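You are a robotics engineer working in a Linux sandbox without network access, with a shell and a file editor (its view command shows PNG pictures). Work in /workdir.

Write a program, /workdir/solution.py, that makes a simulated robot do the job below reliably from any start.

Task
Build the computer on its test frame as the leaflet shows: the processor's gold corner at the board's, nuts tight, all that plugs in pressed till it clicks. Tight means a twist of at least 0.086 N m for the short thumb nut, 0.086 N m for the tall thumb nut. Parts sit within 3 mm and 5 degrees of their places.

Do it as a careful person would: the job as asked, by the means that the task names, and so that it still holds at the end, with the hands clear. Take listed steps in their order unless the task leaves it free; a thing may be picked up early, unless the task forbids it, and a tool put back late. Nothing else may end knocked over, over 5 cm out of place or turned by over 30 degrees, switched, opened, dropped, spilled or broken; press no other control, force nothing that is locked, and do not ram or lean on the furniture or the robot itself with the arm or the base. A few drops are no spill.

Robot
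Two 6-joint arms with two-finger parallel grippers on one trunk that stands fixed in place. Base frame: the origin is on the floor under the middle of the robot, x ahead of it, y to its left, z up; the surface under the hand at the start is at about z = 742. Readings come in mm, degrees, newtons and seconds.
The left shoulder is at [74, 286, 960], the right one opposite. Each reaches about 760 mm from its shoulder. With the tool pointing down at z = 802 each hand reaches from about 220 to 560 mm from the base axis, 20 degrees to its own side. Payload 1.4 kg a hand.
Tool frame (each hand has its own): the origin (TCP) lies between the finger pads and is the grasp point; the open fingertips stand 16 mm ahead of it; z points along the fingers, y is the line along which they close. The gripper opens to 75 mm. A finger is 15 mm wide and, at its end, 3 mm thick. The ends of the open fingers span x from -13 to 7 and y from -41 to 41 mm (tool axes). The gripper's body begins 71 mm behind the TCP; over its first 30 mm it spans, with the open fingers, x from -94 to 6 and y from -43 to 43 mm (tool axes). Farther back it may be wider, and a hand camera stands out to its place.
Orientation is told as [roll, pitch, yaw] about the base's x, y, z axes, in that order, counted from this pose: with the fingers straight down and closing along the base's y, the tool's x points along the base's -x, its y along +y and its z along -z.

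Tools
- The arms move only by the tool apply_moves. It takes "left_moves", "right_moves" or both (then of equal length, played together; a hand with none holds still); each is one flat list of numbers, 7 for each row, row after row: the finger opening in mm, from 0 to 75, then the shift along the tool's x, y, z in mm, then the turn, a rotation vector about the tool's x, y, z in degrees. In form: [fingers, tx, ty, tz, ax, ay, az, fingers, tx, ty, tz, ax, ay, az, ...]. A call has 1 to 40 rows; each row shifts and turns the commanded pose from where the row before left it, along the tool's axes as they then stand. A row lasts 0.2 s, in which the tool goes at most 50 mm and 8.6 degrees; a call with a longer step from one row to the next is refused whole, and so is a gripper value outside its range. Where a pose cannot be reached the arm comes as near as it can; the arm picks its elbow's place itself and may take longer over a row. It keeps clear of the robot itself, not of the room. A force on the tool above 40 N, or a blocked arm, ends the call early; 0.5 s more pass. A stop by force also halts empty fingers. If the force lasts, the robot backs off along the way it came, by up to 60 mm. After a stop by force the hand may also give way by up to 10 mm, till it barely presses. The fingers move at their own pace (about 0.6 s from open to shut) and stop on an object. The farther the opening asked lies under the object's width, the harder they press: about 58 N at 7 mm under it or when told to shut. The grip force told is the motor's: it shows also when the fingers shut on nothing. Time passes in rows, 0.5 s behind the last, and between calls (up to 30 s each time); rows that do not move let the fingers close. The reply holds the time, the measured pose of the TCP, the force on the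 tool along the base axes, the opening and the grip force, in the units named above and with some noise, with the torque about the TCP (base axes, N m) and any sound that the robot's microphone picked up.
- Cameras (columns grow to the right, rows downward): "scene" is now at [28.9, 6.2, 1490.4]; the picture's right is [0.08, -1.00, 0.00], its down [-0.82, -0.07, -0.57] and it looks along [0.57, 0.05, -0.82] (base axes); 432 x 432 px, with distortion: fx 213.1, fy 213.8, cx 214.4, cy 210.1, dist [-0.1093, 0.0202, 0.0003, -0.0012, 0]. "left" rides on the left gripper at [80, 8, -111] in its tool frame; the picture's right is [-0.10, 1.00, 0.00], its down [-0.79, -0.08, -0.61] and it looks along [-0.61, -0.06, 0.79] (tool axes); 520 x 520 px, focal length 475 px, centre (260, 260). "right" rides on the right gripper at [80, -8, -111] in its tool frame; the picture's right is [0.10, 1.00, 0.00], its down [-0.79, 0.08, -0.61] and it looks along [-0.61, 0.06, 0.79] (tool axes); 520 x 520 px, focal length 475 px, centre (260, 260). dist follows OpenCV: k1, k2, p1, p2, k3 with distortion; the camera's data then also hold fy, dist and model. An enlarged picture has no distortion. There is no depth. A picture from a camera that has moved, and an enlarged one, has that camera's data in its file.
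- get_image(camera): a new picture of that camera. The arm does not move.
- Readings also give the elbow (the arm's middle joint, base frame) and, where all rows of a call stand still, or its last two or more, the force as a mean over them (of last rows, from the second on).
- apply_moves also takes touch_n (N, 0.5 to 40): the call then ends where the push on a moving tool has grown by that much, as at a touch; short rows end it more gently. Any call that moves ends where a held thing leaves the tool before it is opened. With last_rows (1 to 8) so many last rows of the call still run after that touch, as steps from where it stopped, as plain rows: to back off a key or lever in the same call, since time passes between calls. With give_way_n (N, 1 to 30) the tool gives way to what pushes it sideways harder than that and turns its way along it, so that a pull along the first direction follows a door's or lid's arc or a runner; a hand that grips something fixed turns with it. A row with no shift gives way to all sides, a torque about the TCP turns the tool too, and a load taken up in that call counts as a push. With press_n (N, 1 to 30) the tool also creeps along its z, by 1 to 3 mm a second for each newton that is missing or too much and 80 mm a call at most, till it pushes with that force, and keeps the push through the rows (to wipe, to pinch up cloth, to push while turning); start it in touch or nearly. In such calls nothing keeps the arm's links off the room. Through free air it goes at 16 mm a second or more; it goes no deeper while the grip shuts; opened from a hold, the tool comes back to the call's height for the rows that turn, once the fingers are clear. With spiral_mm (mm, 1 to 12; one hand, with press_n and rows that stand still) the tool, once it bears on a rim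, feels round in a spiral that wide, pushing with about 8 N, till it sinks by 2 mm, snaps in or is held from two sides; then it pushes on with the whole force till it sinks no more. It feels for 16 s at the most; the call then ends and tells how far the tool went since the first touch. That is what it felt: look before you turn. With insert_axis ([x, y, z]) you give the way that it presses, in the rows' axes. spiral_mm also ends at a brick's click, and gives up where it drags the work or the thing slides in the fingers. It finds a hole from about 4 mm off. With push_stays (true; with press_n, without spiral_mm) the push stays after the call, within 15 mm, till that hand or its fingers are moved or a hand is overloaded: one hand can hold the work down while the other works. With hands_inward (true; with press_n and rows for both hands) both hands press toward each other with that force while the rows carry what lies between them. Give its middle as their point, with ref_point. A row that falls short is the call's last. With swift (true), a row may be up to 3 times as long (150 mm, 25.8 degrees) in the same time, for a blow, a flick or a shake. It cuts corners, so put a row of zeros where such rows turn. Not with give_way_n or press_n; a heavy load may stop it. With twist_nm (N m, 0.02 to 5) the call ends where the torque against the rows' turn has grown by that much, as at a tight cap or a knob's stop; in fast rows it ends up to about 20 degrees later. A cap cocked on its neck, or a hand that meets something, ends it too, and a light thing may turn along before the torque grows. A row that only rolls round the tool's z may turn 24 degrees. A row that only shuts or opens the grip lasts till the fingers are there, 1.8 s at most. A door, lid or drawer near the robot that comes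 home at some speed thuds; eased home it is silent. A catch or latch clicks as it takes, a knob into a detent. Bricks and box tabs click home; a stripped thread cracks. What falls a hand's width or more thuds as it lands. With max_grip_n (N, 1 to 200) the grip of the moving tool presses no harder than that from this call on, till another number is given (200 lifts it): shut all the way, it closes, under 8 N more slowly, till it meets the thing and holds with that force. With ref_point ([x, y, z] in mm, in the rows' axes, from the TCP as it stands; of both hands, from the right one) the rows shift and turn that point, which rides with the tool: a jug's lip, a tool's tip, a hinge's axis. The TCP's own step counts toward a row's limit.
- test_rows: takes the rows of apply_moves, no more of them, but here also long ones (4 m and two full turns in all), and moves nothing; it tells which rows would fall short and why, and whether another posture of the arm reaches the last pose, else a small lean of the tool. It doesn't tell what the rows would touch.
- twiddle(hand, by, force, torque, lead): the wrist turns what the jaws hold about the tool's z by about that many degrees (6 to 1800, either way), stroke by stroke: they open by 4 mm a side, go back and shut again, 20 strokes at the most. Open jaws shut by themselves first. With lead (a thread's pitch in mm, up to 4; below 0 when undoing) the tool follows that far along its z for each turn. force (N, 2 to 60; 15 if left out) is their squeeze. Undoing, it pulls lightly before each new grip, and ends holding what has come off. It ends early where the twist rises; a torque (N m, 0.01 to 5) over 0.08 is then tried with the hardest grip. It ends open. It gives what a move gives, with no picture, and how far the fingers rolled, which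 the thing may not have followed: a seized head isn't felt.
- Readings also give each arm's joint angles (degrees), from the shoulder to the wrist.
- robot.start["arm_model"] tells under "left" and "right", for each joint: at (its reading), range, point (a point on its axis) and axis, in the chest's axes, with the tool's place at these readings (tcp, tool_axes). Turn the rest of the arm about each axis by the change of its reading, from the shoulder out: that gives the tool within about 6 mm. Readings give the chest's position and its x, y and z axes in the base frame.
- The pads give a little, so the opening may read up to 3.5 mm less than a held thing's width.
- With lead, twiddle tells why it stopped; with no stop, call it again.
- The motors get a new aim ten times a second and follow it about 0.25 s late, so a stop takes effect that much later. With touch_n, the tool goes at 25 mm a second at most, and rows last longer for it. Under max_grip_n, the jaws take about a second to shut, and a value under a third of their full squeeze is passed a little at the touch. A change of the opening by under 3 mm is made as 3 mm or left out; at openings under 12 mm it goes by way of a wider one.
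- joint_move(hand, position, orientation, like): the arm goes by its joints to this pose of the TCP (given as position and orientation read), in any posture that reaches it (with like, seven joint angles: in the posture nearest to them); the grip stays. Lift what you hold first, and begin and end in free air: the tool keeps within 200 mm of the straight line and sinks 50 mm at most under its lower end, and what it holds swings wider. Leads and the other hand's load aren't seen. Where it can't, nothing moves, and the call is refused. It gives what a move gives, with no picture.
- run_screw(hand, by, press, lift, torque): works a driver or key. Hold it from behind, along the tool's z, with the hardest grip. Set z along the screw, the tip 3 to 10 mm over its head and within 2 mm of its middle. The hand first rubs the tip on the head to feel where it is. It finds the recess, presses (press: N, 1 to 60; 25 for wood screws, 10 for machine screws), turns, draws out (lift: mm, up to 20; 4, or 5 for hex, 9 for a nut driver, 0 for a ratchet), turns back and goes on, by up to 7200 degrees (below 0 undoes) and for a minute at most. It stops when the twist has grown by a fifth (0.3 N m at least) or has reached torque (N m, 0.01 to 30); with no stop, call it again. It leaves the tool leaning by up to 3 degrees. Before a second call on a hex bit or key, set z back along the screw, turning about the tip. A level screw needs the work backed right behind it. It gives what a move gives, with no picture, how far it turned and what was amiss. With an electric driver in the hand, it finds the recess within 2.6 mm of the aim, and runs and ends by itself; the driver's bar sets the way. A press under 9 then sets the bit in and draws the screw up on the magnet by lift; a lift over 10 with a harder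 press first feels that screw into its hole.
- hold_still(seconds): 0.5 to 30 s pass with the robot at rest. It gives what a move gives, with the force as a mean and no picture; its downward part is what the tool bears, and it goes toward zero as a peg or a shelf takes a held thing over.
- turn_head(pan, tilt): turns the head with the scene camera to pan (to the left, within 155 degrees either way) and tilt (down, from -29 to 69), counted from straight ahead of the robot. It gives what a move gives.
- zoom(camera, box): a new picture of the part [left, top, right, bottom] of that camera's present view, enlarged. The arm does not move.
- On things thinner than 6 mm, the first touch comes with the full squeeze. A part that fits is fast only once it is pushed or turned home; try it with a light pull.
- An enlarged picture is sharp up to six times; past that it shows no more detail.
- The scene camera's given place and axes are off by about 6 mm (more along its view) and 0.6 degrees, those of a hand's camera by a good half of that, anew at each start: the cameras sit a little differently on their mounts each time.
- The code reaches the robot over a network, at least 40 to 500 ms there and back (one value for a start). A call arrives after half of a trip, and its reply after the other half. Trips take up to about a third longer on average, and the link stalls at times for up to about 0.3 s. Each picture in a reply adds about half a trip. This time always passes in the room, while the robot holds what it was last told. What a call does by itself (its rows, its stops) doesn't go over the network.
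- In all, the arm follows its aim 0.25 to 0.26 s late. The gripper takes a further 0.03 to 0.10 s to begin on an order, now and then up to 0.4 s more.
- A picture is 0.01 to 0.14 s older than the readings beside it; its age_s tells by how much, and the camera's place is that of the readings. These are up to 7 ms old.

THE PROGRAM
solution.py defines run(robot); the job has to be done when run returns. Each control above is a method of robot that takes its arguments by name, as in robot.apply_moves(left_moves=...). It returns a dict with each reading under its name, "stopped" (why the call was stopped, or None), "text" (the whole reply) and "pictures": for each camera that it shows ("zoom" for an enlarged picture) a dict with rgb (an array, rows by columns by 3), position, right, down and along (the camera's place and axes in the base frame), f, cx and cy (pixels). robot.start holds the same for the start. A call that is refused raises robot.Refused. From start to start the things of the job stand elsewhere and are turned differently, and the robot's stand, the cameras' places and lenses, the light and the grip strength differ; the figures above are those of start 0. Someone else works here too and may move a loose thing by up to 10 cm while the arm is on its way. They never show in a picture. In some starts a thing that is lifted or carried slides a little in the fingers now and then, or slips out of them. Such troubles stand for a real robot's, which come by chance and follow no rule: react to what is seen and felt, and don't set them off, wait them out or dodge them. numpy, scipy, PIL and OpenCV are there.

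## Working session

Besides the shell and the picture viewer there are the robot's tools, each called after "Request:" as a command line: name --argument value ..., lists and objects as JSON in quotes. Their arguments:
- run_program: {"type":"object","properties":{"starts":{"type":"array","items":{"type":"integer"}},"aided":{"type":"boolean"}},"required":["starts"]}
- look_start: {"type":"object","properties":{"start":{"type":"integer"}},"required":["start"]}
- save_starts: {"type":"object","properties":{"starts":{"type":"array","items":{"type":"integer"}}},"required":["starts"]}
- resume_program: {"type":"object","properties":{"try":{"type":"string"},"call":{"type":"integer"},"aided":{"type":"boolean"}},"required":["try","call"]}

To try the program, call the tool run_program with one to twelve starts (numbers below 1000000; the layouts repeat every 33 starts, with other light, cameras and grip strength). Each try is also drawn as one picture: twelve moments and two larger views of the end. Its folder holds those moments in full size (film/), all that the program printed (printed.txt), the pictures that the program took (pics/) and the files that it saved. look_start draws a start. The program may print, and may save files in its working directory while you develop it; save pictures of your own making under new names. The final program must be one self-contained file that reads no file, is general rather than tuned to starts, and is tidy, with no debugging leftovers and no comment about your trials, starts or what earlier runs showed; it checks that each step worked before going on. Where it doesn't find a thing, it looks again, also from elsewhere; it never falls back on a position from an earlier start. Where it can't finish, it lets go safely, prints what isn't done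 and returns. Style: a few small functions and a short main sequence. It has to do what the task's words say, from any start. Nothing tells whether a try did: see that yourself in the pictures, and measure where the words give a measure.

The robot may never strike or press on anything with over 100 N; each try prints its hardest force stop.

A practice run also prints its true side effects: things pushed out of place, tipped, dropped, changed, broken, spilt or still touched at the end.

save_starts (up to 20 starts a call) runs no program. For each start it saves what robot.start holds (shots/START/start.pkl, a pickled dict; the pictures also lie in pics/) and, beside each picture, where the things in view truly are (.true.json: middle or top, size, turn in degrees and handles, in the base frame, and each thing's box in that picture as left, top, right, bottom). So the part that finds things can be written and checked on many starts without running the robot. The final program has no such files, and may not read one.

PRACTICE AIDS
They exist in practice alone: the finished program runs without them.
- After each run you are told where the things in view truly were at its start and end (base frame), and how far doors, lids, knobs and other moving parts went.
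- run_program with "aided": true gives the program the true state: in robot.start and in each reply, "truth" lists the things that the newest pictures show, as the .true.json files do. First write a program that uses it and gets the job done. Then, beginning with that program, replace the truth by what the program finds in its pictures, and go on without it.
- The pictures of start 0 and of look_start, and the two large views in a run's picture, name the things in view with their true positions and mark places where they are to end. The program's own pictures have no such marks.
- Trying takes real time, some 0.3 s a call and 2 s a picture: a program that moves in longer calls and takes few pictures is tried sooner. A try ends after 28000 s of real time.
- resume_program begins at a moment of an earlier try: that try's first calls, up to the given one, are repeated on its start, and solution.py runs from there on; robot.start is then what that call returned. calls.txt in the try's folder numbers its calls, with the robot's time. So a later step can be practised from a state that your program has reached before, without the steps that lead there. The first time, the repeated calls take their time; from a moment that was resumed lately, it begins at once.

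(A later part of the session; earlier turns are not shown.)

```bash
cd /workdir; cat src/70_find.py src/75_plan.py
```

```text
# ---------------------------------------------------------------- finding the things

def survey(bench):
    """With the arms aside, finds the mat, the trays, the frame and every part whose place is not known."""
    for arm in bench.arms:
        arm.park()
    view = bench.overview()
    if not bench.table.solids:
        bench.table.solids, bench.table.local = TABLE, find_mat(view)
    x, y = bench.table.place()[:2]
    for thing, solids, turns, places in (
            (bench.trays[0], LEFT_TRAY, range(-110, -69, 4), grid(x + 130, x + 450, y - 280, y, 8, 748)),
            (bench.trays[1], RIGHT_TRAY, range(-110, -69, 4), grid(x + 80, x + 380, y - 760, y - 460, 8, 748)),
            (bench.frame, FRAME, range(0, 360, 6), grid(x + 80, x + 400, y - 580, y - 240, 12, 749.6))):
        if not (thing.solids and any(bench.world.observe(thing, view))):
            place_anew(bench, view, thing, solids, np.array([shift(*p) @ turn(z=a) for p in places for a in turns]))
    bench.table.local = find_mat(view)
    for least, part in itertools.product((.25, .12), bench.parts):
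        if not part.solids:
            spot(bench, part, [view], least=least)


def place_anew(bench, view, thing, solids, poses):
    """Searches a view for a tray or the frame, with the parts on it."""
    riders = [part for part in bench.parts if part.rides_on(thing)]
    whole = solids + sum((placed(inv(thing.pose()) @ part.pose(), part.kind.solids) for part in riders), [])
    merit, pose = seek([Evidence(view, bench.world.bodies([thing, *riders]))], Looks(whole), poses, (9, 9, 3, .2, .2, 3), lambda _: [0], tries=3)
    if merit < .05:
        raise Trouble(f'the {thing.name} is not in sight')
    for part in riders:
        part.solids = part.kind.solids
    thing.solids = solids
    thing.settle(None, shift(*view.on_level(view.project(pose[:3, 3])[0], poses[0, 2, 3])) @ turn(z=yaw_of(pose)), (4, 4, .3, .05, .05, 1))
    bench.world.observe(thing, view)


@functools.cache
def looks_of(kind):
    return Looks(kind.solids, len(kind.turns))


def scatter(kind, places, heights, leans):
    """Poses in which a part may have come to rest at these places, as on a level top or leaning by about one of the leans."""
    random, count = np.random.default_rng(0), len(places)
    lean = random.normal(size=(count, 3)) * random.choice(leans, (count, 1))
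    turns = Rotation.from_rotvec(lean, degrees=True) * Rotation.from_rotvec(random.uniform(0, 360, (count, 1)) * Z, degrees=True)
    poses = np.array([UP, *kind.rests, *kind.rests[1:2]])[random.integers(len(kind.rests[1:2] + kind.rests) + 1, size=count)]
    poses[:, :3, :3] = turns.as_matrix() @ poses[:, :3, :3]
    poses[:, :3, 3] = places - poses[:, :3, :3] @ kind.middle
    for half, margin in zip(np.array_split(poses, 2), (-4, 0)):
        half[:, 2, 3] -= heights.headroom(half, kind.feet, margin)
    return poses


def spot(bench, part, views, near=None, within=0, least=.12):
    """Searches the views for a part, on the whole table or near a point. Tells whether it is found."""
    kind, looks, (x, y, _) = part.kind, looks_of(part.kind), bench.table.place()
    evidence = [Evidence(view, bench.world.bodies([part])) for view in views]
    heights, fixtures = bench.heights(part, bench.chest, *bench.arms), Heights(bench.table.bodies())

    def unlikely(poses):
        sunk, afloat = (sign * heights.headroom(poses, kind.feet, 4 * sign) for sign in (-1, 1))
        level, middles = (poses[:, 2, :3] @ kind.ups.T).max(1), poses[:, :3] @ np.r_[kind.middle, 1]
        beyond = (abs(middles[:, :2] - (x + MAT_DEPTH / 2, y - MAT_WIDTH / 2)) - (MAT_DEPTH / 2, MAT_WIDTH / 2)).max(1)
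        return (((np.maximum(sunk, afloat) - 2).clip(0) / 10) ** 2 + .12 * (1 - level.clip(0) ** 12) + (beyond - 14).clip(0) / 40
                + .5 * (middles[:, 2] > TABLE_TOP + 20) * (fixtures.at(middles, 8) > TABLE_TOP + 1)
                + .12 * np.minimum(sum(norm(middles - place, axis=1) < 20 for place in part.missed), 2))

    places = grid(x - 10, x + MAT_DEPTH + 5, y - MAT_WIDTH, y + 18, 2) if near is None else near + grid(-within, within, -within, within, 2)
    places[:, 2] = heights.at(places, -4)
    places = places[places[:, 2] < TABLE_TOP + 30] if near is None else places
    odds = sum(e.suggests(looks, places + min(kind.size / 5, 25) * Z) for e in evidence) ** 2 + 1e-6
    places = np.random.default_rng(0).choice(places, 30000, p=odds / odds.sum())
    poses = scatter(kind, places, heights, (0, 0, 0, 10) if near is None else (0, 8, 20, 40))
    merit, pose = seek(evidence, looks, poses, (*[kind.size / 25 + 1] * 3, 9, 9, 9), unlikely, [part.pose()] * bool(part.solids))
    if merit > least:
        part.put(views[-1].camera, inv(views[-1].pose) @ pose, (1.5, 1.5, 1.5, 3, 3, 3), stray=True)
        part.hand_to(None)
    return merit > least


# ---------------------------------------------------------------- choosing how to hold and carry a part

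PAD = grid(-4.5, 5, -8.2, TIP, 1.5)[:, [0, 2, 1]]
Hold = collections.namedtuple('Hold', 'arm tool width')  # the tool's pose is in the part's axes
Way = collections.namedtuple('Way', 'cost holds goal meeting', defaults=(None, None, None))


@functools.cache
def holds(kind):
    """The ways to hold a kind of part: the tool's poses in the part's axes, the widths there and how poor each hold is."""
    found = []
    for point, axis, width in kind.pinches:
        fingers = np.concatenate(hand_dots(width + 1.5)[:2] + (PALM_DOTS,))
        for angle, way, bite in itertools.product(range(0, 360, 5), (1, -1), (-1, 0, 1, 2, 4, 7, 11)):
            along = apply(turn(*axis * angle), np.roll(axis, 1))
            if (kind.ups @ along).min() > -.5 or axis is Z and len(kind.turns) > 4 and angle:
                continue
            pose = shift(*(point - (TIP - bite) * along))
            pose[:3, :3] = np.c_[np.cross(way * axis, along), way * axis, along]
            touch = apply(pose, PAD)[np.all([kind.within(apply(pose, PAD + s * (width / 2 - .8) * Y)) for s in (1, -1)], 0)]
            if len(touch) > 3 and not kind.within(apply(pose, fingers)).any():
                tight = any(kind.within(apply(pose, fingers + off)).any() for off in (4 * X, -4 * X, 2 * Z))
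                top = kind.points[:, 2].max()
                shallow = max(touch[:, 2].min() - max(top / 2, top - 35), 0) * (kind.size > 100 and axis is not Z)
                found.append((pose, width, 10 / len(touch) + 100 / len(touch) ** 2 + abs(bite) / 40 + 2 * tight + shallow / 10
                              + norm((touch.mean(0) - kind.middle)[:2]) / 40))
    return tuple(map(np.array, zip(*found)))


def reach_cost(arm, poses, heights, gaps):
    """The cost of having the tool at each of these poses, and of lifting it from there."""
    cost = 3 * (1 + poses[:, 2, 2]) + np.maximum(*(strain(arm.joints_at(shift(z=z) @ poses)) for z in (0, 50)))
    cost[cost < 6] += (8 - heights.wrist_room(arm, poses[cost < 6])).clip(0) / 4
    cost[cost < 6] += (130 - norm(body_at(poses[cost < 6])[..., :2] - MAST, axis=2).min(1)).clip(0) / 12
    for gap in gaps:
        cost[cost < 6] += heights.squeeze(poses[cost < 6], gap) / len(gaps)
    return np.where(cost < 6, cost, np.inf)


def off_centre(tools, seat):
    """How far beside the middle of a seat the fingertips push, with the tool at a pose or at each of many."""
    return norm((tools @ np.r_[0, 0, TIP - 4, 1] - seat[:, 3])[..., :2], axis=-1)


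def fitting_cost(arm, kind, seat, poses, heights):
    """The cost of fitting a part with the tool in each of these poses: for a poor view of its foot and for a poor push."""
    cameras, foot = poses @ arm.camera.local, seat[:3, 3] + (kind.entry + 2) * Z
    sight = unit(foot - cameras[:, :3, 3])
    cost = (1.5 * heights.sight(foot[None], cameras[:, :3, 3])[1] + 1.5 * ((sight * cameras[:, :3, 2]).sum(1) < .9)
            + (.3 - norm(sight[:, :2], axis=1)).clip(0) * kind.middle[2] / 5)
    if not kind.clicks:
        return cost
    joints = arm.joints_at(poses)
    give = lead(arm.side, joints, -27 * Z, foot)
    body = distance_to(CHEST, body_at(chain(arm.side, joints + give)[0])).min(1)
    return (cost + ((abs(give).max(1) - 10).clip(0) / 3) ** 2 + strain(joints + give).clip(max=4) + (8 - body).clip(0, 16) / 4
            + (off_centre(poses, seat) / 20) ** 2)


def options(arm, kind, tools, widths, pose, heights, seated=False):
    """For each hold, the cost of having the part in this pose with it, and the turn of the part that suits it best."""
    poses = pose @ kind.turns[:, None] @ tools
    askew = abs(poses[..., 2, 1])
    upright, cost = (poses[..., 2, 2] < -.5) & (askew < (.55 if len(kind.turns) > 4 else .75)), np.full(poses.shape[:2], np.inf)
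    for width in np.unique(widths):
        chosen = upright & (widths == width)
        cost[chosen] = reach_cost(arm, poses[chosen], heights, (opening_for(width), width)) + 5 * askew[chosen]
    free = np.isfinite(cost)
    if seated and free.any():
        cost[free] += fitting_cost(arm, kind, pose, poses[free], heights)
    elif free.any():
        cost[free] += heights.sight(apply(pose, kind.middle)[None] + 5 * Z, (poses[free] @ arm.camera.local)[:, :3, 3])[1]
    return cost.min(0), kind.turns[cost.argmin(0)]


def clearance(first, first_gap, second, second_gap, every=1):
    """For pairs of tool poses, how far the two grippers are from each other; less for their bodies than for their tips."""
    room = np.inf
    for step, gap, other_gap in ((inv(first) @ second, second_gap, first_gap), (inv(second) @ first, first_gap, second_gap)):
        for points, spare in zip(hand_dots(gap), (0, 3, 10)):
            moved = np.float32(points[::every]) @ np.float32(step[:, :3, :3]).transpose(0, 2, 1) + np.float32(step[:, None, :3, 3])
            moved[..., 1] = abs(moved[..., 1])
            room = np.minimum(room, np.minimum(distance_to(PALM + WRIST, moved), distance_to(FINGER_BULK, moved - other_gap / 2 * Y)).min(1) - spare)
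    return room


def meeting_for(giver, taker, kind, heights):
    """The cost and the part's pose for passing it from one hold to the other."""
    poses = np.tile(np.eye(4), (4000, 1, 1))
    poses[:, :3, :3] = Rotation.random(len(poses), 0).as_matrix()
    poses[:, :3, 3] = np.random.default_rng(0).uniform((340, -60, 880), (440, 60, 950), (len(poses), 3)) - poses[:, :3, :3] @ kind.middle
    cost = (1 - poses[:, 2, 2]) * norm(kind.middle) / 40
    for hold in (giver, taker):
        tools = poses @ hold.tool
        inward = -tools[:, 1, 2] * SIDE[hold.arm.side]
        cost += np.where(inward > .3, 1 - inward + tools[:, 2, 2].clip(0) * 2, np.inf)
        for back in (0, 100):
            cost += strain(hold.arm.joints_at(tools @ shift(z=-back))) / 2
            free = np.flatnonzero(cost < 6)
            drawn = tools[free] @ shift(z=-back)
            cost[free[(heights.headroom(drawn, BODY_DOTS, 18) < 25) | (heights.wrist_room(hold.arm, drawn) < 10)]] = np.inf
    cost += np.where(apart(*((hold.arm.shoulder, poses @ hold.tool) for hold in (giver, taker))) > 140, 0, np.inf)
    return (cost.min(), poses[cost.argmin()]) if cost.min() < 6 else (np.inf, None)


class Planner:
    """Finds the best way to bring one part to a pose: in one hand, from hand to hand, or by setting it down on the way.

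    After trouble, its liking for the holds varies at random, and it tires of the hold that a hand may already have."""

    def __init__(self, bench, part, seat=None, without=None):
        self.bench, self.part, self.kind, self.heights, self.known = bench, part, part.kind, bench.heights(part, without, *bench.arms), {}
        self.start, self.seat, (self.tools, self.widths, self.poor) = part.pose(), seat, holds(part.kind)
        whim = np.random.default_rng(bench.attempt).normal(size=(3, 4)) * (1.5, 1.5, 1.5, .05)
        self.poor = self.poor + .5 * min(bench.attempt, 3) * (1 + np.sin((self.tools[:, :3] * whim).sum((1, 2))))
        if not part.parent:
            self.start = shift(z=np.clip(-self.heights.headroom(self.start[None], self.kind.feet, -2)[0], 0, 2.5)) @ self.start
        elif part.holder():
            self.tools, self.widths = np.r_[self.tools, [inv(part.local) @ shift(z=-1.5)]], np.r_[self.widths, part.holder().gap + 1]
            self.poor = np.r_[self.poor, 0]

    def options(self, arm, pose):
        key, last = (arm, pose.tobytes()), np.arange(len(self.tools)) == len(holds(self.kind)[0])
        if pose is self.start and self.part.holder():
            return np.where(last & (arm is self.part.holder()), 0, np.inf), np.tile(UP, (len(last), 1, 1))
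            cost, turns = options(arm, self.kind, self.tools, self.widths, pose, self.heights, pose is self.seat)
            self.known[key] = cost + self.poor / 2 + last * (pose is self.seat) * 12 * (self.bench.attempt % 2 == 0), turns

    def least(self, pose):
        """The least cost of having the part in this pose."""
        return min(self.options(arm, pose)[0].min() for arm in self.bench.arms)

    def direct(self, start, goal):
        ways = []
        for arm in self.bench.arms:
            (first, taken), (second, left) = self.options(arm, start), self.options(arm, goal)
            k = (first + second).argmin()
            ways.append(Way(first[k] + second[k], [Hold(arm, taken[k] @ self.tools[k], self.widths[k])], goal @ left[k] @ inv(taken[k])))
        return min(ways, key=lambda way: way.cost)

    def passed(self, start, goal, giver, taker):
        tools, widths, poor, random = self.tools, self.widths, self.poor, np.random.default_rng(0)
        (first, taken), (second, left) = self.options(giver, start), self.options(taker, goal)
        if not np.isfinite(first.min() + second.min()):
            return Way(np.inf)
        a, b = (random.choice(len(tools), 60000, p=np.exp(-c) / np.exp(-c).sum()) for c in (first, second))
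        turns = self.kind.turns[random.integers(len(self.kind.turns), size=len(a))]
        mine, yours = taken[a] @ tools[a], turns @ tools[b]
        roomy = ((mine[:, :3, 2] * yours[:, :3, 2]).sum(1) < .6) & (norm((mine - yours) @ (*WRIST_MIDDLE, 1), axis=1) > 145)
        cost = np.where(roomy & (roomy.cumsum() <= 3000), 2 + first[a] + second[b] + (poor[a] + poor[b]) / 2, np.inf)
        for count, every, spare in ((3000, 9, (0, 0)), (700, 3, (0, 11)), (200, 1, (0, 11)), (200, 1, (11, 0))):
            best = np.argsort(cost)[:count]
            best, before, cost = best[np.isfinite(cost[best])], cost, np.full(len(a), np.inf)
            for gaps in set(zip(widths[a[best]], widths[b[best]])):
                k = best[(widths[a[best]] == gaps[0]) & (widths[b[best]] == gaps[1])]
                room = clearance(mine[k], gaps[0] + spare[0], yours[k], gaps[1] + spare[1], every)
                cost[k] = before[k] + np.where(room > 2, 1.5 / room.clip(2), np.inf)
        ways = [Way(np.inf)]
        for k in np.argsort(cost)[:min(30, np.isfinite(cost).sum())]:
            pair = Hold(giver, mine[k], widths[a[k]]), Hold(taker, yours[k], widths[b[k]])
            more, meeting = meeting_for(*pair, self.kind, self.heights)
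            ways.append(Way(cost[k] + more / 2, pair, goal @ left[b[k]] @ inv(turns[k]), meeting))
            if sum(way.meeting is not None for way in ways) == 4:
                break
        return min(ways, key=lambda way: way.cost)

    def leg(self, start, goal, bound=np.inf):
        way = self.direct(start, goal)
        for giver, taker in itertools.permutations(self.bench.arms if self.kind.weight < 3 else (), 2):
            if self.options(giver, start)[0].min() + self.options(taker, goal)[0].min() + 4 < min(way.cost, bound):
                way = min(way, self.passed(start, goal, giver, taker), key=lambda way: way.cost)
        return way

    def rests(self, kept_free=()):
        """Poses on the mat or a tray in which the part could be set down, with room round it."""
        kind, (x, y, _) = self.kind, self.bench.table.place()
        if kind is BOARD:
            yield from (self.bench.trays[0].pose() @ LEFT_HOMES[0][1] @ turn(z=angle) for angle in (0, 90, 180, 270))
        heights = Heights(self.bench.world.bodies([self.part, *self.bench.arms]) + [
            (block(-160, 160, -116, 116, 0, 9, BLACK), pose) for pose in (self.bench.frame.pose(), *kept_free)])
        places = grid(max(x + 35, 230), x + MAT_DEPTH, y - MAT_WIDTH + 35, y, 8)
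        places[:, 2] = heights.at(places)
        places = places[(places[:, 2] - heights.at(places, -min(np.ptp(kind.points[:, :2]) / 2 + 8, 24)) < 1) & (places[:, 2] < TABLE_TOP + 9)]
        far = np.sort([norm((places - arm.shoulder)[:, :2], axis=1) for arm in self.bench.arms], 0)
        for rest in kind.rests:
            for angle in np.arange(0, 360 / len(kind.turns) if abs(rest[2, 2]) > .9 else 360, 45):
                points = apply(turn(z=angle) @ rest, kind.dots) * [1, 1, 0]
                points = points[np.unique(points // 10, axis=0, return_index=True)[1]]
                cost = (far[0] - 420).clip(0) / 60 + (far[1] - 520).clip(0) / 200 + (300 - places[:, 0]).clip(0) / 60
                for margin, over, price in ((10, 1, np.inf), (18, 8, 1), (35, 15, 1), (60, 30, 1)):
                    cost += np.where(heights.at(places[:, None] + points, margin).max(1) > places[:, 2] + over, price, 0)
                for _ in range(4):
                    if np.isfinite(cost).any():
                        place = places[cost.argmin()]
                        cost[norm(places - place, axis=1) < 80] = np.inf
                        yield shift(*place) @ turn(z=angle) @ rest

    def to_seat(self, fair):
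        """The way to the seat or, if that costs more than is fair, maybe to a resting place from which the seat is easily reached."""
        start, seat = self.start, self.seat
        best = self.leg(start, seat)
        if best.cost > fair and self.least(seat) + 5 < best.cost:
            for rest in sorted(self.rests(), key=lambda rest: sum(
                    min(self.direct(*ends).cost, 7 + self.least(rest)) for ends in ((start, rest), (rest, seat))))[:8]:
                first = self.leg(start, rest, best.cost - 4)
                cost = first.cost + 2 + (self.leg(rest, seat, best.cost - first.cost - 2).cost if first.cost + 4 < best.cost else np.inf)
                best = first._replace(cost=cost) if cost < best.cost else best
        return best

    def to_rest(self, kept_free=()):
        """The way to a resting place."""
        rests = list(self.rests(kept_free))
        best = min((self.direct(self.start, rest) for rest in rests), key=lambda way: way.cost, default=Way(np.inf))
        for rest in rests:
            best = best if np.isfinite(best.cost) else self.leg(self.start, rest)
        if not np.isfinite(best.cost) and self.part.holder():
            best = min((self.righted(rest) for rest in rests), key=lambda way: way.cost, default=best)
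        if not np.isfinite(best.cost):
            raise Trouble(f'there is no place for the {self.part.name}')
        return best

    def righted(self, rest):
        """The way to a resting place for a part that hangs askew: when it meets the table, it will pivot in the fingers."""
        angles = np.arange(-90, 91, 10)
        tools = np.array([self.tools[-1] @ about(8 * Z, np.r_[0 * Z, angle * Y]) for angle in angles])
        cost, turns = options(self.part.holder(), self.kind, tools, self.widths[-1] + 0 * angles, rest, self.heights)
        k = (cost + abs(angles) / 20).argmin()
        return Way(cost[k] + abs(angles[k]) / 20, goal=rest @ turns[k] @ tools[k] @ inv(self.tools[-1]))


def slides(bench, part, heights, random, count=2000, step=6):
    """Ways in which a fingertip may push a part through its middle or drag it by its top, as far as nothing is in the way.

    Gives for each where the fingertip starts, its move, whether it drags, the part's shift and turn, and a cost for where it ends."""
    def spatial(flat, z=0):
        return np.stack([flat.real, flat.imag, z + 0 * flat.real], -1)

    points = random.permutation(apply(part.pose(), part.kind.dots))[:120]
    middle, spokes = part.middle() @ [1, 1j, 0], (points - part.middle()) @ [1, 1j, 0]
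    ways, drags = np.exp(2j * np.pi * random.random(count)), random.random(count) < .6
    behind = (Heights(part.bodies()).at(spatial(middle - np.arange(100)[:, None] * ways), 2) < TABLE_TOP).argmax(0)
    grips = np.where(drags, .7 * random.choice(spokes, count), -(behind + random.uniform(4, 10, count)) * ways)
    angles, free, found = np.zeros(count), np.ones(count, bool), []
    sunk = (heights.at(points, -1) - points[:, 2] - 1).clip(0).sum()
    for length in range(step, 150, step):
        angles = angles + step * (ways * np.conj(grips * np.exp(1j * angles))).imag / (abs(grips) ** 2 + part.kind.size ** 2 / 10)
        shifts = length * ways + grips * (1 - np.exp(1j * angles))
        moved = spatial(middle + shifts[:, None] + spokes * np.exp(1j * angles)[:, None], points[:, 2])
        ground, ends = heights.at(moved, -1), spatial(middle + shifts)
        inside = apply(inv(bench.table.pose()), ends)[:, :2] / (MAT_DEPTH, -MAT_WIDTH)
        free &= ((ground - points[:, 2] - 1).clip(0).sum(1) < sunk + 3) & (abs(inside - .5) < np.maximum(.46, abs(inside[0] - .5))).all(1)
        far = np.min([norm((ends - arm.shoulder)[:, :2], axis=1) for arm in bench.arms], 0)
        cost = (sum(heights.at(moved, margin) > ground.min(1, keepdims=True) + 3 for margin in (5, 12, 25)).mean(1) * 2
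                + (far - 430).clip(0) / 50 + (240 - ends[:, 0]).clip(0) / 30 + length / 200 + 25 / length)
        found += [np.c_[spatial(middle + grips), spatial((length + 6 * ~drags) * ways), drags,
                        spatial(shifts), np.degrees(angles)[:, None] * Z, cost][free]]
    found = np.concatenate(found)
    return [np.split(row, [3, 6, 7, 13]) for row in found[np.argsort(found[:, -1] - random.gumbel(0, .4, len(found)))[:400]]]


def shove_for(bench, part):
    """The arm, the tool's pose, its move and the force with which shut fingertips best shove a part to where it can be taken, and that pose."""
    kind, planner, own, tips, found = part.kind, Planner(bench, part), Heights(part.bodies()), hand_dots(0)[0], []
    heights, pose, middle = planner.heights, part.pose(), part.middle()
    up = pose[:3, :3] @ kind.ups[(kind.ups @ pose[2, :3]).argmax()]
    level = about(middle, np.r_[0 * Z, unit(np.cross(up, Z)) * np.degrees(np.arccos(min(up[2], 1)))]) @ pose
    tools = np.array([turn(z=yaw) @ turn(x=sway) @ turn(y=pitch) @ OVER @ shift(z=-TIP)
                      for yaw in range(0, 360, 30) for sway in (-25, 0, 25) for pitch in (-45, -25, 0, 20)])
    for start, move, drags, step, cost in slides(bench, part, heights, np.random.default_rng(bench.attempt)):
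        poses = shift(*start) @ tools
        on_part = own.headroom(poses, tips, 0)
        on_rest = np.min([heights.headroom(shift(*share * move) @ poses, tips, 3) for share in np.linspace(0, 1, 16)], 0)
        poses[:, 2, 3] -= np.minimum(on_part, on_rest)
        bears = on_part < on_rest - .5 if drags else (on_part > on_rest) & (own.headroom(shift(*14 * unit(move)) @ poses, tips, 0) < -2)
        for arm in bench.arms if bears.any() else ():
            costs = np.max([reach_cost(arm, shift(*share * move + Z) @ poses[bears], heights, [0]) for share in (0, .5, 1)], 0)
            if np.isfinite(costs.min()):
                end = about(middle, step) @ level
                end = shift(z=-heights.headroom(end[None], kind.feet, -1)[0]) @ end
                total = cost[0] / 2 + costs.min() / 2 + min(planner.least(end), 8) + drags[0] * (1 + 8 * norm(up[:2]))
                found.append((total, arm, poses[bears][costs.argmin()], move, 5 if drags else 1, end))
                break
        if len(found) == 25:
            break
    if not found:
        raise Trouble(f'no way is free to take the {part.name}')
    note('shove', min(f[0] for f in found), len(found))
    return min(found, key=lambda f: f[0])[1:]


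def swept(bench, part, moves):
    """Whether the frame would touch a part if it were drawn by each of these moves."""
    points = apply(part.pose(), part.kind.dots[::5]) - moves[:, None, None] * np.linspace(.1, 1, 7)[:, None, None]
    return (abs(apply(inv(bench.frame.pose()), points)[..., :2]) < (162, 118)).all(-1).any((1, 2))


def best_move(bench):
    """How to draw the frame, past the trays, so that the hands reach its seats best."""
    frame, (front, _, _) = bench.frame.pose(), bench.table.place()
    seats = np.array([apply(frame @ BOARD_SEAT if on_board else frame, seat[:3, 3]) for _, on_board, seat in STEPS])
    kinds = [kind for kind, _, _ in STEPS]
    trays = Heights([body for tray in bench.trays for body in tray.bodies()])
    moves = np.r_[[0 * Z], grid(-260, 1, -120, 121, 6)]
    way = apply(frame, dots(FRAME[:1], 10)) + moves[:, None, None] * np.linspace(.2, 1, 5)[:, None, None]
    blocked = ((trays.at(way, 5) > TABLE_TOP).sum((1, 2))
               + 1.5 * sum(swept(bench, part, moves) for part in bench.parts if part.solids and not part.parent))
    moved = seats + moves[:, None]
    left, right = (norm((moved - arm.shoulder)[..., :2], axis=2) for arm in bench.arms)
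    awkward = (np.minimum(left, right) - 440).clip(0) ** 2 + 3 * (275 - moved[..., 0]).clip(0) ** 2
    heavy = (left[:, kinds.index(BOARD)] - 490).clip(0) ** 2 + (right[:, kinds.index(SUPPLY)] - 540).clip(0) ** 2
    cost = awkward @ [3 if kind in NUTS else 1 for kind in kinds] / 2000 + heavy / 100 + norm(moves, axis=1) / 200 + moves.any(1) * (3 + 5 * blocked)
    cost[1:][(way[1:, -1, :, 0].min(1) < front + 3) | (norm(moves[1:], axis=1) < 12)] = np.inf
    return moves[cost.argmin()]


def handles(bench, move):
    """A hold on the frame for each hand, on either side of the line along which it is to move."""
    (tools, widths, _), frame, costs = holds(TEST_FRAME), bench.frame.pose(), []
    heights = Heights(bench.world.bodies([bench.frame, *bench.arms]) + [(FRAME[:1], pose) for pose in (frame, shift(*move) @ frame)])
    for arm in bench.arms:
        aside = apply(frame, tools[:, :3, 3] + TIP * tools[:, :3, 2]) - frame[:3, 3]
        aside = aside @ unit(np.cross(move, Z)) * SIDE[arm.side]
        cost = sum(options(arm, TEST_FRAME, tools, widths, shift(*part * move) @ frame, heights)[0] for part in (0, 1)) + 100 / aside.clip(1)
        depth = tools[:, 2, 3] + TIP * tools[:, 2, 2]
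        whim = np.random.default_rng(bench.attempt).random(len(tools)) * bench.attempt
        costs.append(cost + abs(depth - np.where(widths > 12, 12, 7)) / 4 + whim)
    a, b = (np.ravel(k) for k in np.meshgrid(*(np.argsort(cost)[:60] for cost in costs)))
    cost = costs[0][a] + costs[1][b] + np.where(clearance(tools[a], 26, tools[b], 26, 5) > 12, 0, np.inf)
    cost += (190 - apart(*((arm.shoulder, shift(*move) @ frame @ tools[k]) for arm, k in zip(bench.arms, (a, b))))).clip(0) / 8
    if not np.isfinite(cost.min()):
        raise Trouble('the hands cannot take hold of the frame')
    return [Hold(arm, tools[k[cost.argmin()]], widths[k[cost.argmin()]]) for arm, k in zip(bench.arms, (a, b))]
```

```bash
cd /workdir; cat src/80_skills.py
```

```text
# ---------------------------------------------------------------- looking closely

def outlooks(arm, points, heights, distances, pitches):
    """Tool poses in which the arm's camera faces some points: the poses, their costs, the camera's offsets and the lines of sight."""
    targets = [shift(*-apply(shift(80, 0, -111) @ turn(y=-27), distance * Z)) for distance in distances]
    poses = np.array([shift(*points.mean(0)) @ turn(z=yaw) @ turn(x=sway) @ turn(y=pitch) @ OVER @ target
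                      for yaw in range(0, 360, 15) for sway in (-30, 0, 30) for pitch in pitches for target in targets])
    cost = reach_cost(arm, shift(z=-20) @ poses, heights, [75])
    cost += np.random.default_rng(arm.bench.attempt).random(len(cost)) * min(arm.bench.attempt, 3)
    poses, cost = poses[np.isfinite(cost)], cost[np.isfinite(cost)]
    eyes = (poses @ arm.camera.local)[:, :3, 3]
    lines, blocked = heights.sight(points, eyes)
    return poses, cost + 4 * blocked, eyes - points.mean(0), lines


def viewpoints(bench, arms, point, count, distance):
    """One of the arms and tool poses from which its camera sees a point, from well different sides."""
    heights, found = bench.heights(*bench.arms), []
    for arm in arms:
        poses, cost, eyes, _ = outlooks(arm, (point + 4 * Z)[None], heights, (distance, distance + 65), (-40, -20, 0, 20))
        if len(poses):
            cost, total, chosen = cost + norm(eyes, axis=1) / 60 + 3 * (.7 - unit(eyes)[:, 2]).clip(0), 0, []
            for _ in range(count):
                total, chosen = total + cost.min(), chosen + [poses[cost.argmin()]]
                cost = cost + 12 * (unit(eyes) @ unit(eyes[cost.argmin()]) - .4).clip(0)
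            found.append((total, arm, chosen))
    return min(found, key=lambda f: f[0], default=(0, None, []))[1:]


def look_from(arm, pose):
    arm.opening = 75
    arm.travel(pose)
    return arm.bench.look(arm)


def calibrate(bench, arms):
    """Has each of these hands look at the frame and at its tray, to learn anew where it truly is."""
    for arm in arms:
        arm.other().park()
        arm.forget()
        arm.misses, tray = 0, bench.trays[bench.arms.index(arm)]
        for thing, count in ((bench.frame, 2), (tray, 1)):
            for pose in viewpoints(bench, [arm], apply(thing.pose(), thing.solids[0].points.mean(0)), count, 380)[1]:
                look_from(arm, pose)


def post_watcher(bench, part, pose):
    """Sends the free hand to where it sees a held part at this pose from the side. Gives the arms that can then see it."""
    arm, other, tool, points = part.holder(), part.holder().other(), pose @ inv(part.local), apply(pose, part.kind.dots)
    points = points[np.argsort(points[:, 2])[np.linspace(0, len(points) // 2, 10).astype(int)]]
    poses, cost, eyes, lines = outlooks(other, points, bench.heights(part, *bench.arms), (300, 380, 465), (-45, -30, -15, 0))
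    hidden = np.any([distance_to(solids, apply(inv(at), lines)) < 2 for solids, at in gripper(tool, arm.gap)], (0, 3))
    cost += (4 * hidden.mean(1) + norm(eyes, axis=1) / 200 - 1.5 * (unit(eyes) @ tool[:3, 1]) ** 2
             + 3 * (unit(eyes) @ unit((tool @ arm.camera.local)[:3, 3] - points.mean(0))) ** 2)
    order = np.argsort(cost)
    for k in order[apart((arm.shoulder, tool), (other.shoulder, poses[order])) > 200][:40]:
        way = np.array([other.pose_at(joints) for joints in other.route(poses[k])[::-3]])
        if apart((arm.shoulder, tool), (other.shoulder, way)).min() > 200 and clearance(tool[None], 75, way, 75, 7).min() > 45:
            note('  watcher', cost[k], eyes[k])
            look_from(other, poses[k])
            return other, arm
    note('  watcher', 99., 0)
    return arm,


def inspect(bench, part):
    """Looks at a stray part from two sides and finds anew how it lies, there or nearby. Tells whether it is found."""
    last = part.middle()
    for _ in range(3):
        middle, size, wide, close = part.middle(), part.kind.size, [], []
        arm, poses = viewpoints(bench, bench.arms, middle, 2, max(190, 1.65 * size + 60))
        for pose in poses:
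            arm.other().park()
            wide.append(look_from(arm, pose))
            close.append(bench.picture(arm, middle + (size / 2 + 18) * np.r_[np.eye(3), -np.eye(3)]))
        if close and spot(bench, part, close, middle, 18 + size / 6):
            part.turn_round(close, 0)
            if False not in bench.world.observe(part, close[-1]):
                part.stray = False
                return True
        if not (wide and spot(bench, part, wide, middle, 115)):
            break
    part.missed.append(last)
    return False


def find(bench, part):
    """Makes sure where a stray part is: about where it was, else wherever the head or a hand sees it."""
    last, (x, y, z) = part.middle(), bench.table.place()
    for again in (False, True, True):
        if again:
            part.solids = None
            survey(bench)
        if part.solids and inspect(bench, part):
            return
    for point in sorted(grid(x + 60, x + MAT_DEPTH, y - MAT_WIDTH + 70, y, 170, z), key=lambda point: norm(point - last)):
        arm, poses = viewpoints(bench, bench.arms, point, 1, 330)
        for pose in poses:
            arm.other().park()
            part.solids = None
            if spot(bench, part, [look_from(arm, pose)], point, 115) and inspect(bench, part):
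                return
    part.solids = None
    raise Trouble(f'the {part.name} is not in sight')


# ---------------------------------------------------------------- taking parts, passing them on and setting them down

def close_on(bench, part, hold):
    """Shuts the fingers on a part, which from then on moves with the hand."""
    arm, part.stray = hold.arm, not part.holder()
    arm.grip(0, 30 if part.kind is PROCESSOR else 200)
    if not max(hold.width - 4.5, 1) < arm.gap < hold.width + 1.5:
        part.missed.append(part.middle())
        raise Trouble(f'the fingers missed the {part.name}')
    part.stray = False
    part.hand_to(arm)
    part.loosen((.3, 2, .3, 3, 1, 3), arm.pose(), arm.place())
    bench.world.impose(part, arm, arm.pose() @ inv(hold.tool), (50, .15, 50, .4, 50, .4), arm.pose() @ shift(z=8))
    arm.load = part


def take(bench, part, hold):
    """Picks a part up."""
    arm, low = hold.arm, -1.6 if part.kind in (PROCESSOR, BEEPER, *NUTS) else -.7

    def grasp(height):
        tool = part.pose() @ hold.tool
        return shift(*height * (Z - tool[2, 1] * tool[:3, 1])) @ tool

    arm.other().park()
    arm.opening = opening_for(hold.width)
    tips = np.concatenate(hand_dots(arm.opening)[:2])
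    out = way_out(apply(grasp(0), tips))
    above = 3 - bench.heights(bench.chest, *bench.arms).headroom(np.array([grasp(0), out @ grasp(0)]), tips, 6).min().clip(max=0)
    arm.travel(out @ grasp(above + 25))
    bench.look(arm)
    view = bench.picture(arm, apply(part.pose(), part.kind.points))
    if False in bench.world.observe(part, view) or part.turn_round([view]):
        part.stray = True
        raise Trouble(f'the {part.name} is not as it was')
    arm.glide(out @ grasp(above))
    bench.examine([arm], part)
    arm.reach(out @ grasp(above), 2.5)
    arm.glide(grasp(above), grasp(low))
    bench.examine([arm], part)
    arm.reach(grasp(low), 1.5, 1)
    if step_to(grasp(0), arm.pose())[2] > 3:
        part.stray = True
        raise Trouble(f'the fingers do not get down beside the {part.name}')
    arm.reach(grasp(low), 1.5, 2)
    if bench.heights(part, bench.chest, *bench.arms).headroom(grasp(0)[None], tips, 0)[0] < 2:
        arm.land([arm.pose()], 1.5, arm.tip())
    note('  grasp off', step_to(grasp(0), arm.pose()))
    close_on(bench, part, hold)
    arm.lift(45)


def pass_on(bench, part, hold, meeting):
    """Passes a part from the hand that holds it to the other."""
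    giver, taker = part.holder(), hold.arm
    taker.park()
    giver.travel(meeting @ inv(part.local))
    bench.examine([giver], part)
    taker.opening = opening_for(hold.width)
    taker.travel(part.pose() @ hold.tool @ shift(z=-100))
    try:
        for back in (45, 22, 0):
            taker.glide(part.pose() @ hold.tool @ shift(z=-back))
            views = bench.examine([taker, giver], part)
            if not views and back == 45:
                part.stray = True
                raise Trouble(f'the {part.name} is not seen in the hand')
            for view in views:
                bench.world.observe(view.camera.parent.other(), view)
        taker.reach(part.pose() @ hold.tool, 1.5)
        note('  pass off', step_to(part.pose() @ hold.tool, taker.pose()))
        close_on(bench, part, hold)
    finally:
        free = giver if taker.load else taker
        free.release()
        free.glide(free.pose() @ shift(z=-100))
        free.park()


def fetch(bench, part, way):
    if not part.holder():
        take(bench, part, way.holds[0])
    if way.meeting is not None:
        pass_on(bench, part, way.holds[1], way.meeting)


def let_go(bench, part, parent):
    """Opens the hand without a push on the part, which stays on the parent, and draws the hand up."""
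    arm = part.holder()
    part.hand_to(parent)
    part.loosen((.7, .7, .7, 1.5, 1.5, 1.5))
    arm.load = None
    arm.push(arm.pose(), -Z, part.place())
    arm.release()
    arm.lift(50)


def set_down(bench, part, pose):
    arm, sunk = part.holder(), -bench.heights(part, bench.chest, *bench.arms).headroom(pose[None], part.kind.feet, -2)[0]
    arm.other().park()
    arm.travel(shift(z=25 + max(sunk, 0)) @ pose @ inv(part.local))
    bench.look(arm)
    bench.examine([arm], part)
    arm.glide(shift(z=6) @ pose @ inv(part.local))
    arm.land([shift(z=-1) @ pose @ inv(part.local)], 2, part.middle())
    part.stray = True
    let_go(bench, part, None)


def put_aside(bench, part, kept_free=()):
    """Takes a part to a free place, not under any of these poses of the frame."""
    note('aside', part.name)
    if part.stray:
        find(bench, part)
    part.level()
    way = Planner(bench, part).to_rest(kept_free)
    fetch(bench, part, way)
    set_down(bench, part, way.goal)


def shove(bench, part):
    """Pushes or drags a part with shut fingertips to a freer place."""
    arm, pose, move, force, end = shove_for(bench, part)
    tool, arm.opening = inv(part.pose()) @ pose, 40
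    arm.other().park()
    arm.travel(shift(z=45) @ pose)
    bench.look(arm)
    bench.examine([arm], part)
    arm.grip(0)
    start, part.stray = part.pose() @ tool, True
    arm.reach(shift(z=part.middle()[2] - apply(start, TIP * Z)[2] + 20) @ start, 2)
    arm.land([start], force, arm.tip())
    for share in np.linspace(0, 1, int(norm(move) / 15) + 2)[1:]:
        goal = shift(*share * move) @ start
        if not arm.push(goal, (1 + force / 2) * unit(move) - force * Z, arm.tip()) or norm(step_to(arm.pose(), goal)[:2]) > 25:
            break
    part.put(None, about(part.place(), share * step_to(part.pose(), end)) @ part.pose(), (3,) * 6, stray=True)
    arm.push(arm.pose(), 0 * Z, arm.tip())
    arm.lift(45)
    arm.release()


def make_room(bench, part):
    """Takes away the loose neighbour that most keeps the hands from a part or, if that does not help, shoves the part."""
    def cost(other):
        planner = Planner(bench, part, without=other)
        return planner.least(planner.start)

    if part.holder():
        return put_aside(bench, part)
    near = [other for other in bench.parts if other.solids and not other.fitted and 0 < norm(other.middle() - part.middle()) < 250]
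    other = min(near, key=lambda other: cost(other) + other.kind.weight / 4, default=None)
    if cost(other) < cost(None) - .3 and bench.attempt % 3 < 2:
        return put_aside(bench, other, [shift(*part.place())])
    shove(bench, part)


def bring(bench, part, parent, seat):
    """Gets a part into a hand that can take it to its seat. Gives the seat, turned as suits that hand."""
    for fair in (10, 15, 25, 50):
        if part.stray:
            find(bench, part)
        part.level()
        goal = parent.pose() @ seat
        way = Planner(bench, part, goal).to_seat(fair)
        if not np.isfinite(way.cost):
            make_room(bench, part)
            continue
        note('way', [(h.arm.side, h.width, h.tool[:3, 3], round(180 - tilt_of(part.pose() @ h.tool))) for h in way.holds], way.cost, way.goal[:3, 3])
        fetch(bench, part, way)
        if norm(way.goal[:3, 3] - goal[:3, 3]) < 1:
            return seat @ inv(goal) @ way.goal
        set_down(bench, part, way.goal)
    raise Trouble(f'the {part.name} does not come to hand')


# ---------------------------------------------------------------- drawing the frame within reach

def draw_frame(bench, move):
    """Draws the frame over the mat with both hands, pulling the harder the more it lags."""
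    frame, pair = bench.frame, handles(bench, move)
    note('handles', move, [(h.width, h.tool[:3, 3], round(180 - tilt_of(h.tool))) for h in pair])
    bench.arms[1].park()
    for arm, tool, width in pair:
        arm.opening = opening_for(width + 2)
        for go, height in ((arm.travel, 45), (arm.glide, 20)):
            go(shift(z=height) @ frame.pose() @ tool)
            bench.look(arm)
        arm.reach(frame.pose() @ tool, 2)
    for arm in bench.arms:
        arm.grip(0)
    if not all(width - 4.5 < arm.gap < width + 2 for arm, _, width in pair):
        raise Trouble('the fingers missed the frame')
    starts, before, pulls = [arm.pose() for arm in bench.arms], np.array([arm.tip() for arm in bench.arms]), [6 * unit(move)] * 2
    for share in np.r_[np.linspace(0, 1, int(norm(move) / 20) + 2)[1:], 1, 1]:
        aims = [arm.joints_at(shift(*share * move) @ start) + arm.bias + lead(arm.side, arm.joints, pull, arm.tip())
                for arm, start, pull in zip(bench.arms, starts, pulls)]
        bench.play({arm: np.linspace(arm.aim, aim, 5)[1:] for arm, aim in zip(bench.arms, aims)})
        after = np.array([arm.tip() for arm in bench.arms])
        lags = (before + share * move - after) * [1, 1, 0]
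        pulls = (pulls + .05 * lags).clip(-13, 13)
        if share == 1 and norm(lags, axis=1).max() < 5:
            break
    note('  lag', *lags, *pulls)
    angle = np.degrees(np.arcsin(np.cross(unit(before[1] - before[0]), unit(after[1] - after[0]))[2]))
    frame.local = about(before.mean(0), np.r_[(after - before).mean(0)[:2], 0, 0, 0, angle]) @ frame.local
    frame.loosen((3, 3, .2, .05, .05, 1.5))
    for arm in bench.arms:
        arm.push(arm.pose(), 0 * Z, arm.tip())
        arm.release()
    for arm in bench.arms:
        arm.lift(60)
        bench.look(arm)


def bring_frame_near(bench):
    """Clears the frame's way and draws it nearer, as long as that helps."""
    for _ in range(3):
        move = best_move(bench)
        if not move.any() or bench.attempt > 3:
            return
        for part in bench.parts:
            if part.holder() or part.solids and not part.parent and swept(bench, part, move[None])[0]:
                put_aside(bench, part, [shift(*share * move) @ bench.frame.pose() for share in (.25, .5, .75, 1)])
        draw_frame(bench, move)
```

```bash
cd /workdir; cat src/85_fit.py src/90_main.py; grep -n "CHEST" src/*.py
```

```text
# ---------------------------------------------------------------- fitting parts

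def offset(part, parent, seat):
    """How far a part is beside its seat, and how far the points of its underside are above their places there."""
    pose = inv(parent.pose()) @ part.pose()
    return (pose - seat)[:2, 3], (apply(pose, part.kind.sole) - apply(seat, part.kind.sole))[:, 2]


def sits(part, parent, seat):
    """Whether a part that does not plug in has gone down over its posts or into its socket; a nut, as far as its thread."""
    beside, above = offset(part, parent, seat)
    if part.kind in NUTS:
        return norm(beside) < 2.5 and above.max() < part.kind.entry - max(.5, norm(beside) - .3)
    return norm(beside) < 2.5 and above.max() < min(part.kind.entry - 1, 3)


def press(bench, part, parent, seat):
    """Presses a held part down; one that plugs in, harder and harder until it clicks or goes astray."""
    arm, clicks, start = part.holder(), bench.clicks, part.place()
    goal = shift(z=-offset(part, parent, seat)[1].mean()) @ arm.pose()
    for force in range(6, 32, 5) if part.kind.clicks else [5]:
        able = arm.push(goal, -force * Z, start)
        note('  pressed', force, part.place() - start, arm.force)
        if bench.clicks > clicks or not able or norm((part.place() - start)[:2]) > 3 + force / 10 + part.kind.entry / 5:
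            break
    if part.kind.clicks and bench.clicks <= clicks:
        arm.push(arm.pose(), -Z, start)
        part.unsettle()


def insert(bench, part, parent, seat):
    """Dips a held part into its seat until it goes in, and presses it home. Gives the arms that watch."""
    arm, entry, clicks, grasp = part.holder(), part.kind.entry, bench.clicks, part.local
    aside, rim, astray = np.zeros(2), 0, False

    def tool(height):
        return parent.pose() @ shift(*aside, entry + height) @ seat @ inv(part.local)

    def watch():
        seen = bench.clicks > clicks or bench.examine(watchers, part, parent, seat)
        note('  off', step_to(seat, inv(parent.pose()) @ part.pose()))
        return seen

    def home():
        return bench.clicks > clicks if part.kind.clicks else sits(part, parent, seat)

    arm.other().park()
    arm.travel(tool(20))
    bench.look(arm)
    watchers = post_watcher(bench, part, tool(4) @ part.local)
    if not watch() and len(watchers) > 1:
        part.stray = True
        raise Trouble(f'the {part.name} is not seen in the hand')
    for attempt in range(9):
        if norm(turn_of(inv(grasp) @ part.local)) > 15:
            raise Trouble(f'the {part.name} has turned in the fingers')
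        if astray:
            arm.lift(14 + max(entry - offset(part, parent, seat)[1].min(), 0))
        if astray or attempt % 3 == 0:
            arm.glide(tool(5 + rim))
            watch()
            arm.reach(tool(3 + rim), 2.5)
        arm.land([tool(3 + rim)] * 2 + [tool(-1.5)], 3, part.place())
        note('  pecked', step_to(seat, inv(parent.pose()) @ part.pose()), aside)
        part.loosen((.2, .1, .3, .2, .7, .2), arm.pose(), arm.place())
        parent.loosen((.2, .2, 0, 0, 0, .05))
        watch()
        beside, above = offset(part, parent, seat)
        rim, astray = np.clip(above.mean() - entry, 0, 6), norm(beside) > (4 if above.min() < entry - 1 else 7)
        if not home() and part.kind not in NUTS and norm(beside) < 3.5 and above.mean() < entry + (.7 + attempt if norm(beside) < 1.3 else -1.5):
            press(bench, part, parent, seat)
            watch()
            beside, above = offset(part, parent, seat)
            astray = norm(beside) > 4
            if part.kind.clicks and not home() and not astray and above.max() < entry - 2 and off_centre(arm.pose(), part.pose()) > 25:
                let_go(bench, part, parent)
                raise Trouble(f'the {part.name} has to be pressed nearer to its middle')
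        if home():
            return watchers
        spiral = apply(turn(z=137.5 * (attempt + 9 * bench.attempt)), (.3 + .1 * attempt) * X)[:2]
        aside = (aside - .45 * beside.clip(-4, 4) + spiral).clip(-2.5, 2.5)
    raise Trouble(f'the {part.name} did not go into its seat')


def fit_part(bench, part, parent, seat):
    """Puts a part on its seat and makes sure that it is there."""
    if part.stray:
        find(bench, part)
    if part.kind.clicks or part.holder() or not sits(part, parent, seat):
        seat = bring(bench, part, parent, seat)
        watchers = insert(bench, part, parent, seat)
        part.fitted, clicks = part.kind.clicks, bench.clicks
        let_go(bench, part, parent)
        if part.kind.clicks:
            part.fitted = bench.clicks >= clicks
        else:
            views = bench.examine(watchers, part, parent, seat)
            note('  seated', step_to(seat, part.local))
            part.fitted = bool(views) and sits(part, parent, seat) and not part.turn_round(views)
        if not part.fitted:
            part.stray = True
            raise Trouble(f'the {part.name} does not sit')
    part.fitted = True


def strokes_for(bench, part, pose):
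    """An arm, its opening and its tool's poses, against the nut's seat, through the best stroke that turns the nut clockwise."""
    heights, head, found = bench.heights(part, *bench.arms), shift(z=part.kind.points[:, 2].max() - 2.5), []
    for arm, pitch, opening in itertools.product(bench.arms, (-14, 0, -25, -32), (30, 24)):
        tools = np.array([head @ turn(z=-a) @ turn(y=pitch) @ OVER @ shift(z=4 - TIP) for a in np.arange(0, 360, 7.2)])
        cost = reach_cost(arm, pose @ tools, heights, [opening]) + abs(pitch + 14) / 50 + (30 - opening) / 10
        for count, first in itertools.product(range(7, 32, 2), range(len(tools))):
            chosen = (first + np.arange(count)) % len(tools)
            found.append((cost[chosen].max() + 60 / count, arm, opening, tools[chosen]))
    cost, *best = min(found, key=lambda f: f[0])
    note('  tighten', cost, best[0].side, best[1], len(best[2]), 180 - tilt_of(best[2][0]))
    if not np.isfinite(cost):
        raise Trouble(f'no hand can turn the {part.name}')
    return best


def stroke(part, arm, opening, poses, test):
    """Turns a nut through one stroke and goes back. With test, tells whether it resisted a twist above the one asked for."""
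    def turn_through(way, **options):
        return arm.follow(arm.led(way) + lead(arm.side, way, -2 * Z, part.place()), **options)

    arm.reach(poses[0], 2)
    arm.grip(0, 45)
    if not 12 < arm.gap < 18:
        part.fitted, part.stray = False, True
        raise Trouble(f'the fingers missed the {part.name}')
    way = arm.joints_at(poses)
    resisted = test and bool(turn_through(way[1:4], expected='torque grew', twist_nm=.1)['stopped'])
    way = way[:9:2] if resisted else way[::2]
    turn_through(way[1 + test:], swift=True)
    note('  stroke', test, resisted, step_to(arm.pose_at(way[-1]), arm.pose()), arm.gap)
    arm.opening = opening
    arm.move(way[::-1], [arm.aim], swift=True, max_grip_n=200)
    return resisted


def tighten(bench, part, parent, seat):
    """Turns a nut down on its post until it is so tight that the fingers slip on it and it twice resists the test."""
    arm, opening, tools = strokes_for(bench, part, parent.pose() @ seat)
    arm.other().park()
    arm.opening, resisted = opening, 0
    for go, height in ((arm.travel, 30), (arm.glide, 16)):
        go(shift(z=height) @ parent.pose() @ seat @ tools[0])
        bench.look(arm)
    for count, turned in enumerate(np.arange(0, 6000, 7.2 * (len(tools) - 1))):
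        if count % 4 == 3:
            bench.look(arm)
        resisted = resisted + 1 if stroke(part, arm, opening, parent.pose() @ seat @ tools, bool(turned > 1700)) else 0
        if resisted == 2:
            return arm.lift(40)
    part.fitted, part.stray = False, True
    raise Trouble(f'the {part.name} does not get tight')


# ---------------------------------------------------------------- the job

TRIES = 8


def mount(bench, part, parent, seat):
    """One step of the leaflet."""
    if not part.fitted:
        fit_part(bench, part, parent, seat)
    part.settle(parent, seat, (.5, .5, .2, .05, .05, .25))
    if part.kind in NUTS:
        tighten(bench, part, parent, seat)


def check_supply(bench):
    """Nothing holds the power supply in its seat: looks at it again, and puts it back if it has been knocked."""
    part = next(part for part in bench.parts if part.kind is SUPPLY)
    arm, poses = viewpoints(bench, bench.arms, part.middle(), 1, 330)
    for pose in poses * part.fitted:
        arm.other().park()
        look_from(arm, pose)
        part.loosen((1, 1, 1, 2, 2, 1))
        part.fitted = bool(bench.examine([arm], part, bench.frame, SUPPLY_SEAT)) and sits(part, bench.frame, SUPPLY_SEAT)
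        part.stray = not part.fitted
        note('  supply', part.fitted, step_to(SUPPLY_SEAT, part.local))
    mount(bench, part, bench.frame, SUPPLY_SEAT)


def recover(bench):
    """After some trouble, gets both hands clear, with what they still hold, and looks over the table."""
    for arm in bench.arms:
        if not arm.load:
            arm.release()
    for arm in bench.arms:
        if arm.place()[2] < 900 or arm.adrift:
            arm.lift(40)
    if bench.attempt % 3 == 0 or not any(arm.load for arm in bench.arms):
        survey(bench)
    calibrate(bench, [arm for arm in bench.arms if not arm.load and (arm.misses or bench.attempt % 3 == 0)])
    for arm in bench.arms:
        if arm.load and arm.load.stray:
            arm.load.stray = False
            put_aside(bench, arm.load)


def persist(action, bench, *arguments):
    """Does something, and tries again after any trouble."""
    for bench.attempt in range(TRIES):
        try:
            if bench.attempt:
                recover(bench)
            return action(bench, *arguments)
        except Exception as trouble:
            note('TROUBLE', trouble if isinstance(trouble, Trouble) else traceback.format_exc()[-600:].replace('\n', ' '))
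            if bench.attempt == TRIES - 1:
                raise


def stand_down(bench):
    """Sets down what a hand still holds and takes both hands away."""
    for arm in bench.arms:
        if arm.load:
            put_aside(bench, arm.load)
    for arm in bench.arms:
        arm.park()


def run(robot):
    bench, steps = Bench(robot), list(STEPS)
    try:
        bench.face_table()
        persist(survey, bench)
        persist(calibrate, bench, bench.arms)
        persist(bring_frame_near, bench)
        while steps:
            kind, on_board, seat = steps[0]
            part = next(part for part in bench.parts if part.kind is kind and not part.fitted)
            persist(mount, bench, part, bench.board if on_board else bench.frame, seat)
            steps.pop(0)
        persist(check_supply, bench)
    except Exception as trouble:
        print(f'Stopped: {trouble}. Not fitted:', ', '.join(kind.name for kind, _, _ in steps))
            recover(bench)
        persist(stand_down, bench)
src/20_models.py:55:CHEST_FRONT, CHEST_TOP, UNDER_CHEST, MAST = 168, 852, 772, (-45, 0)
src/20_models.py:56:CHEST = block(0, CHEST_FRONT, -420, 420, 795, CHEST_TOP, DARK) + sum((rod(60, y, 138, CHEST_TOP, 1000, DARK) for y in (-300, 300)), [])
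src/55_search.py:27:    return shift(first if first > CHEST_FRONT + 30 else min(first, last - MAT_DEPTH - 39), points[0, right, 1] + MAT_WIDTH, TABLE_TOP)
src/57_room.py:21:    return shift(x=np.max(CHEST_FRONT + 6 - points[points[:, 2] < 795, 0], initial=0))
src/57_room.py:46:        self.chest = np.float32(CHEST_TOP * any(solids is CHEST for solids, _ in bodies))
src/57_room.py:47:        for points in sorted((apply(pose, s.points) for solids, pose in bodies for s in solids if s is not CHEST[0]), key=lambda p: p[:, 2].max()):
src/57_room.py:57:        chest = (points[..., 0] < CHEST_FRONT + margin) & (points[..., 2] > UNDER_CHEST) & (abs(points[..., 1]) < 425)
src/65_bench.py:50:        self.chest, self.parts = Thing(self.world, 'chest', CHEST), []
src/75_plan.py:57:    body = distance_to(CHEST, body_at(chain(arm.side, joints + give)[0])).min(1)
```

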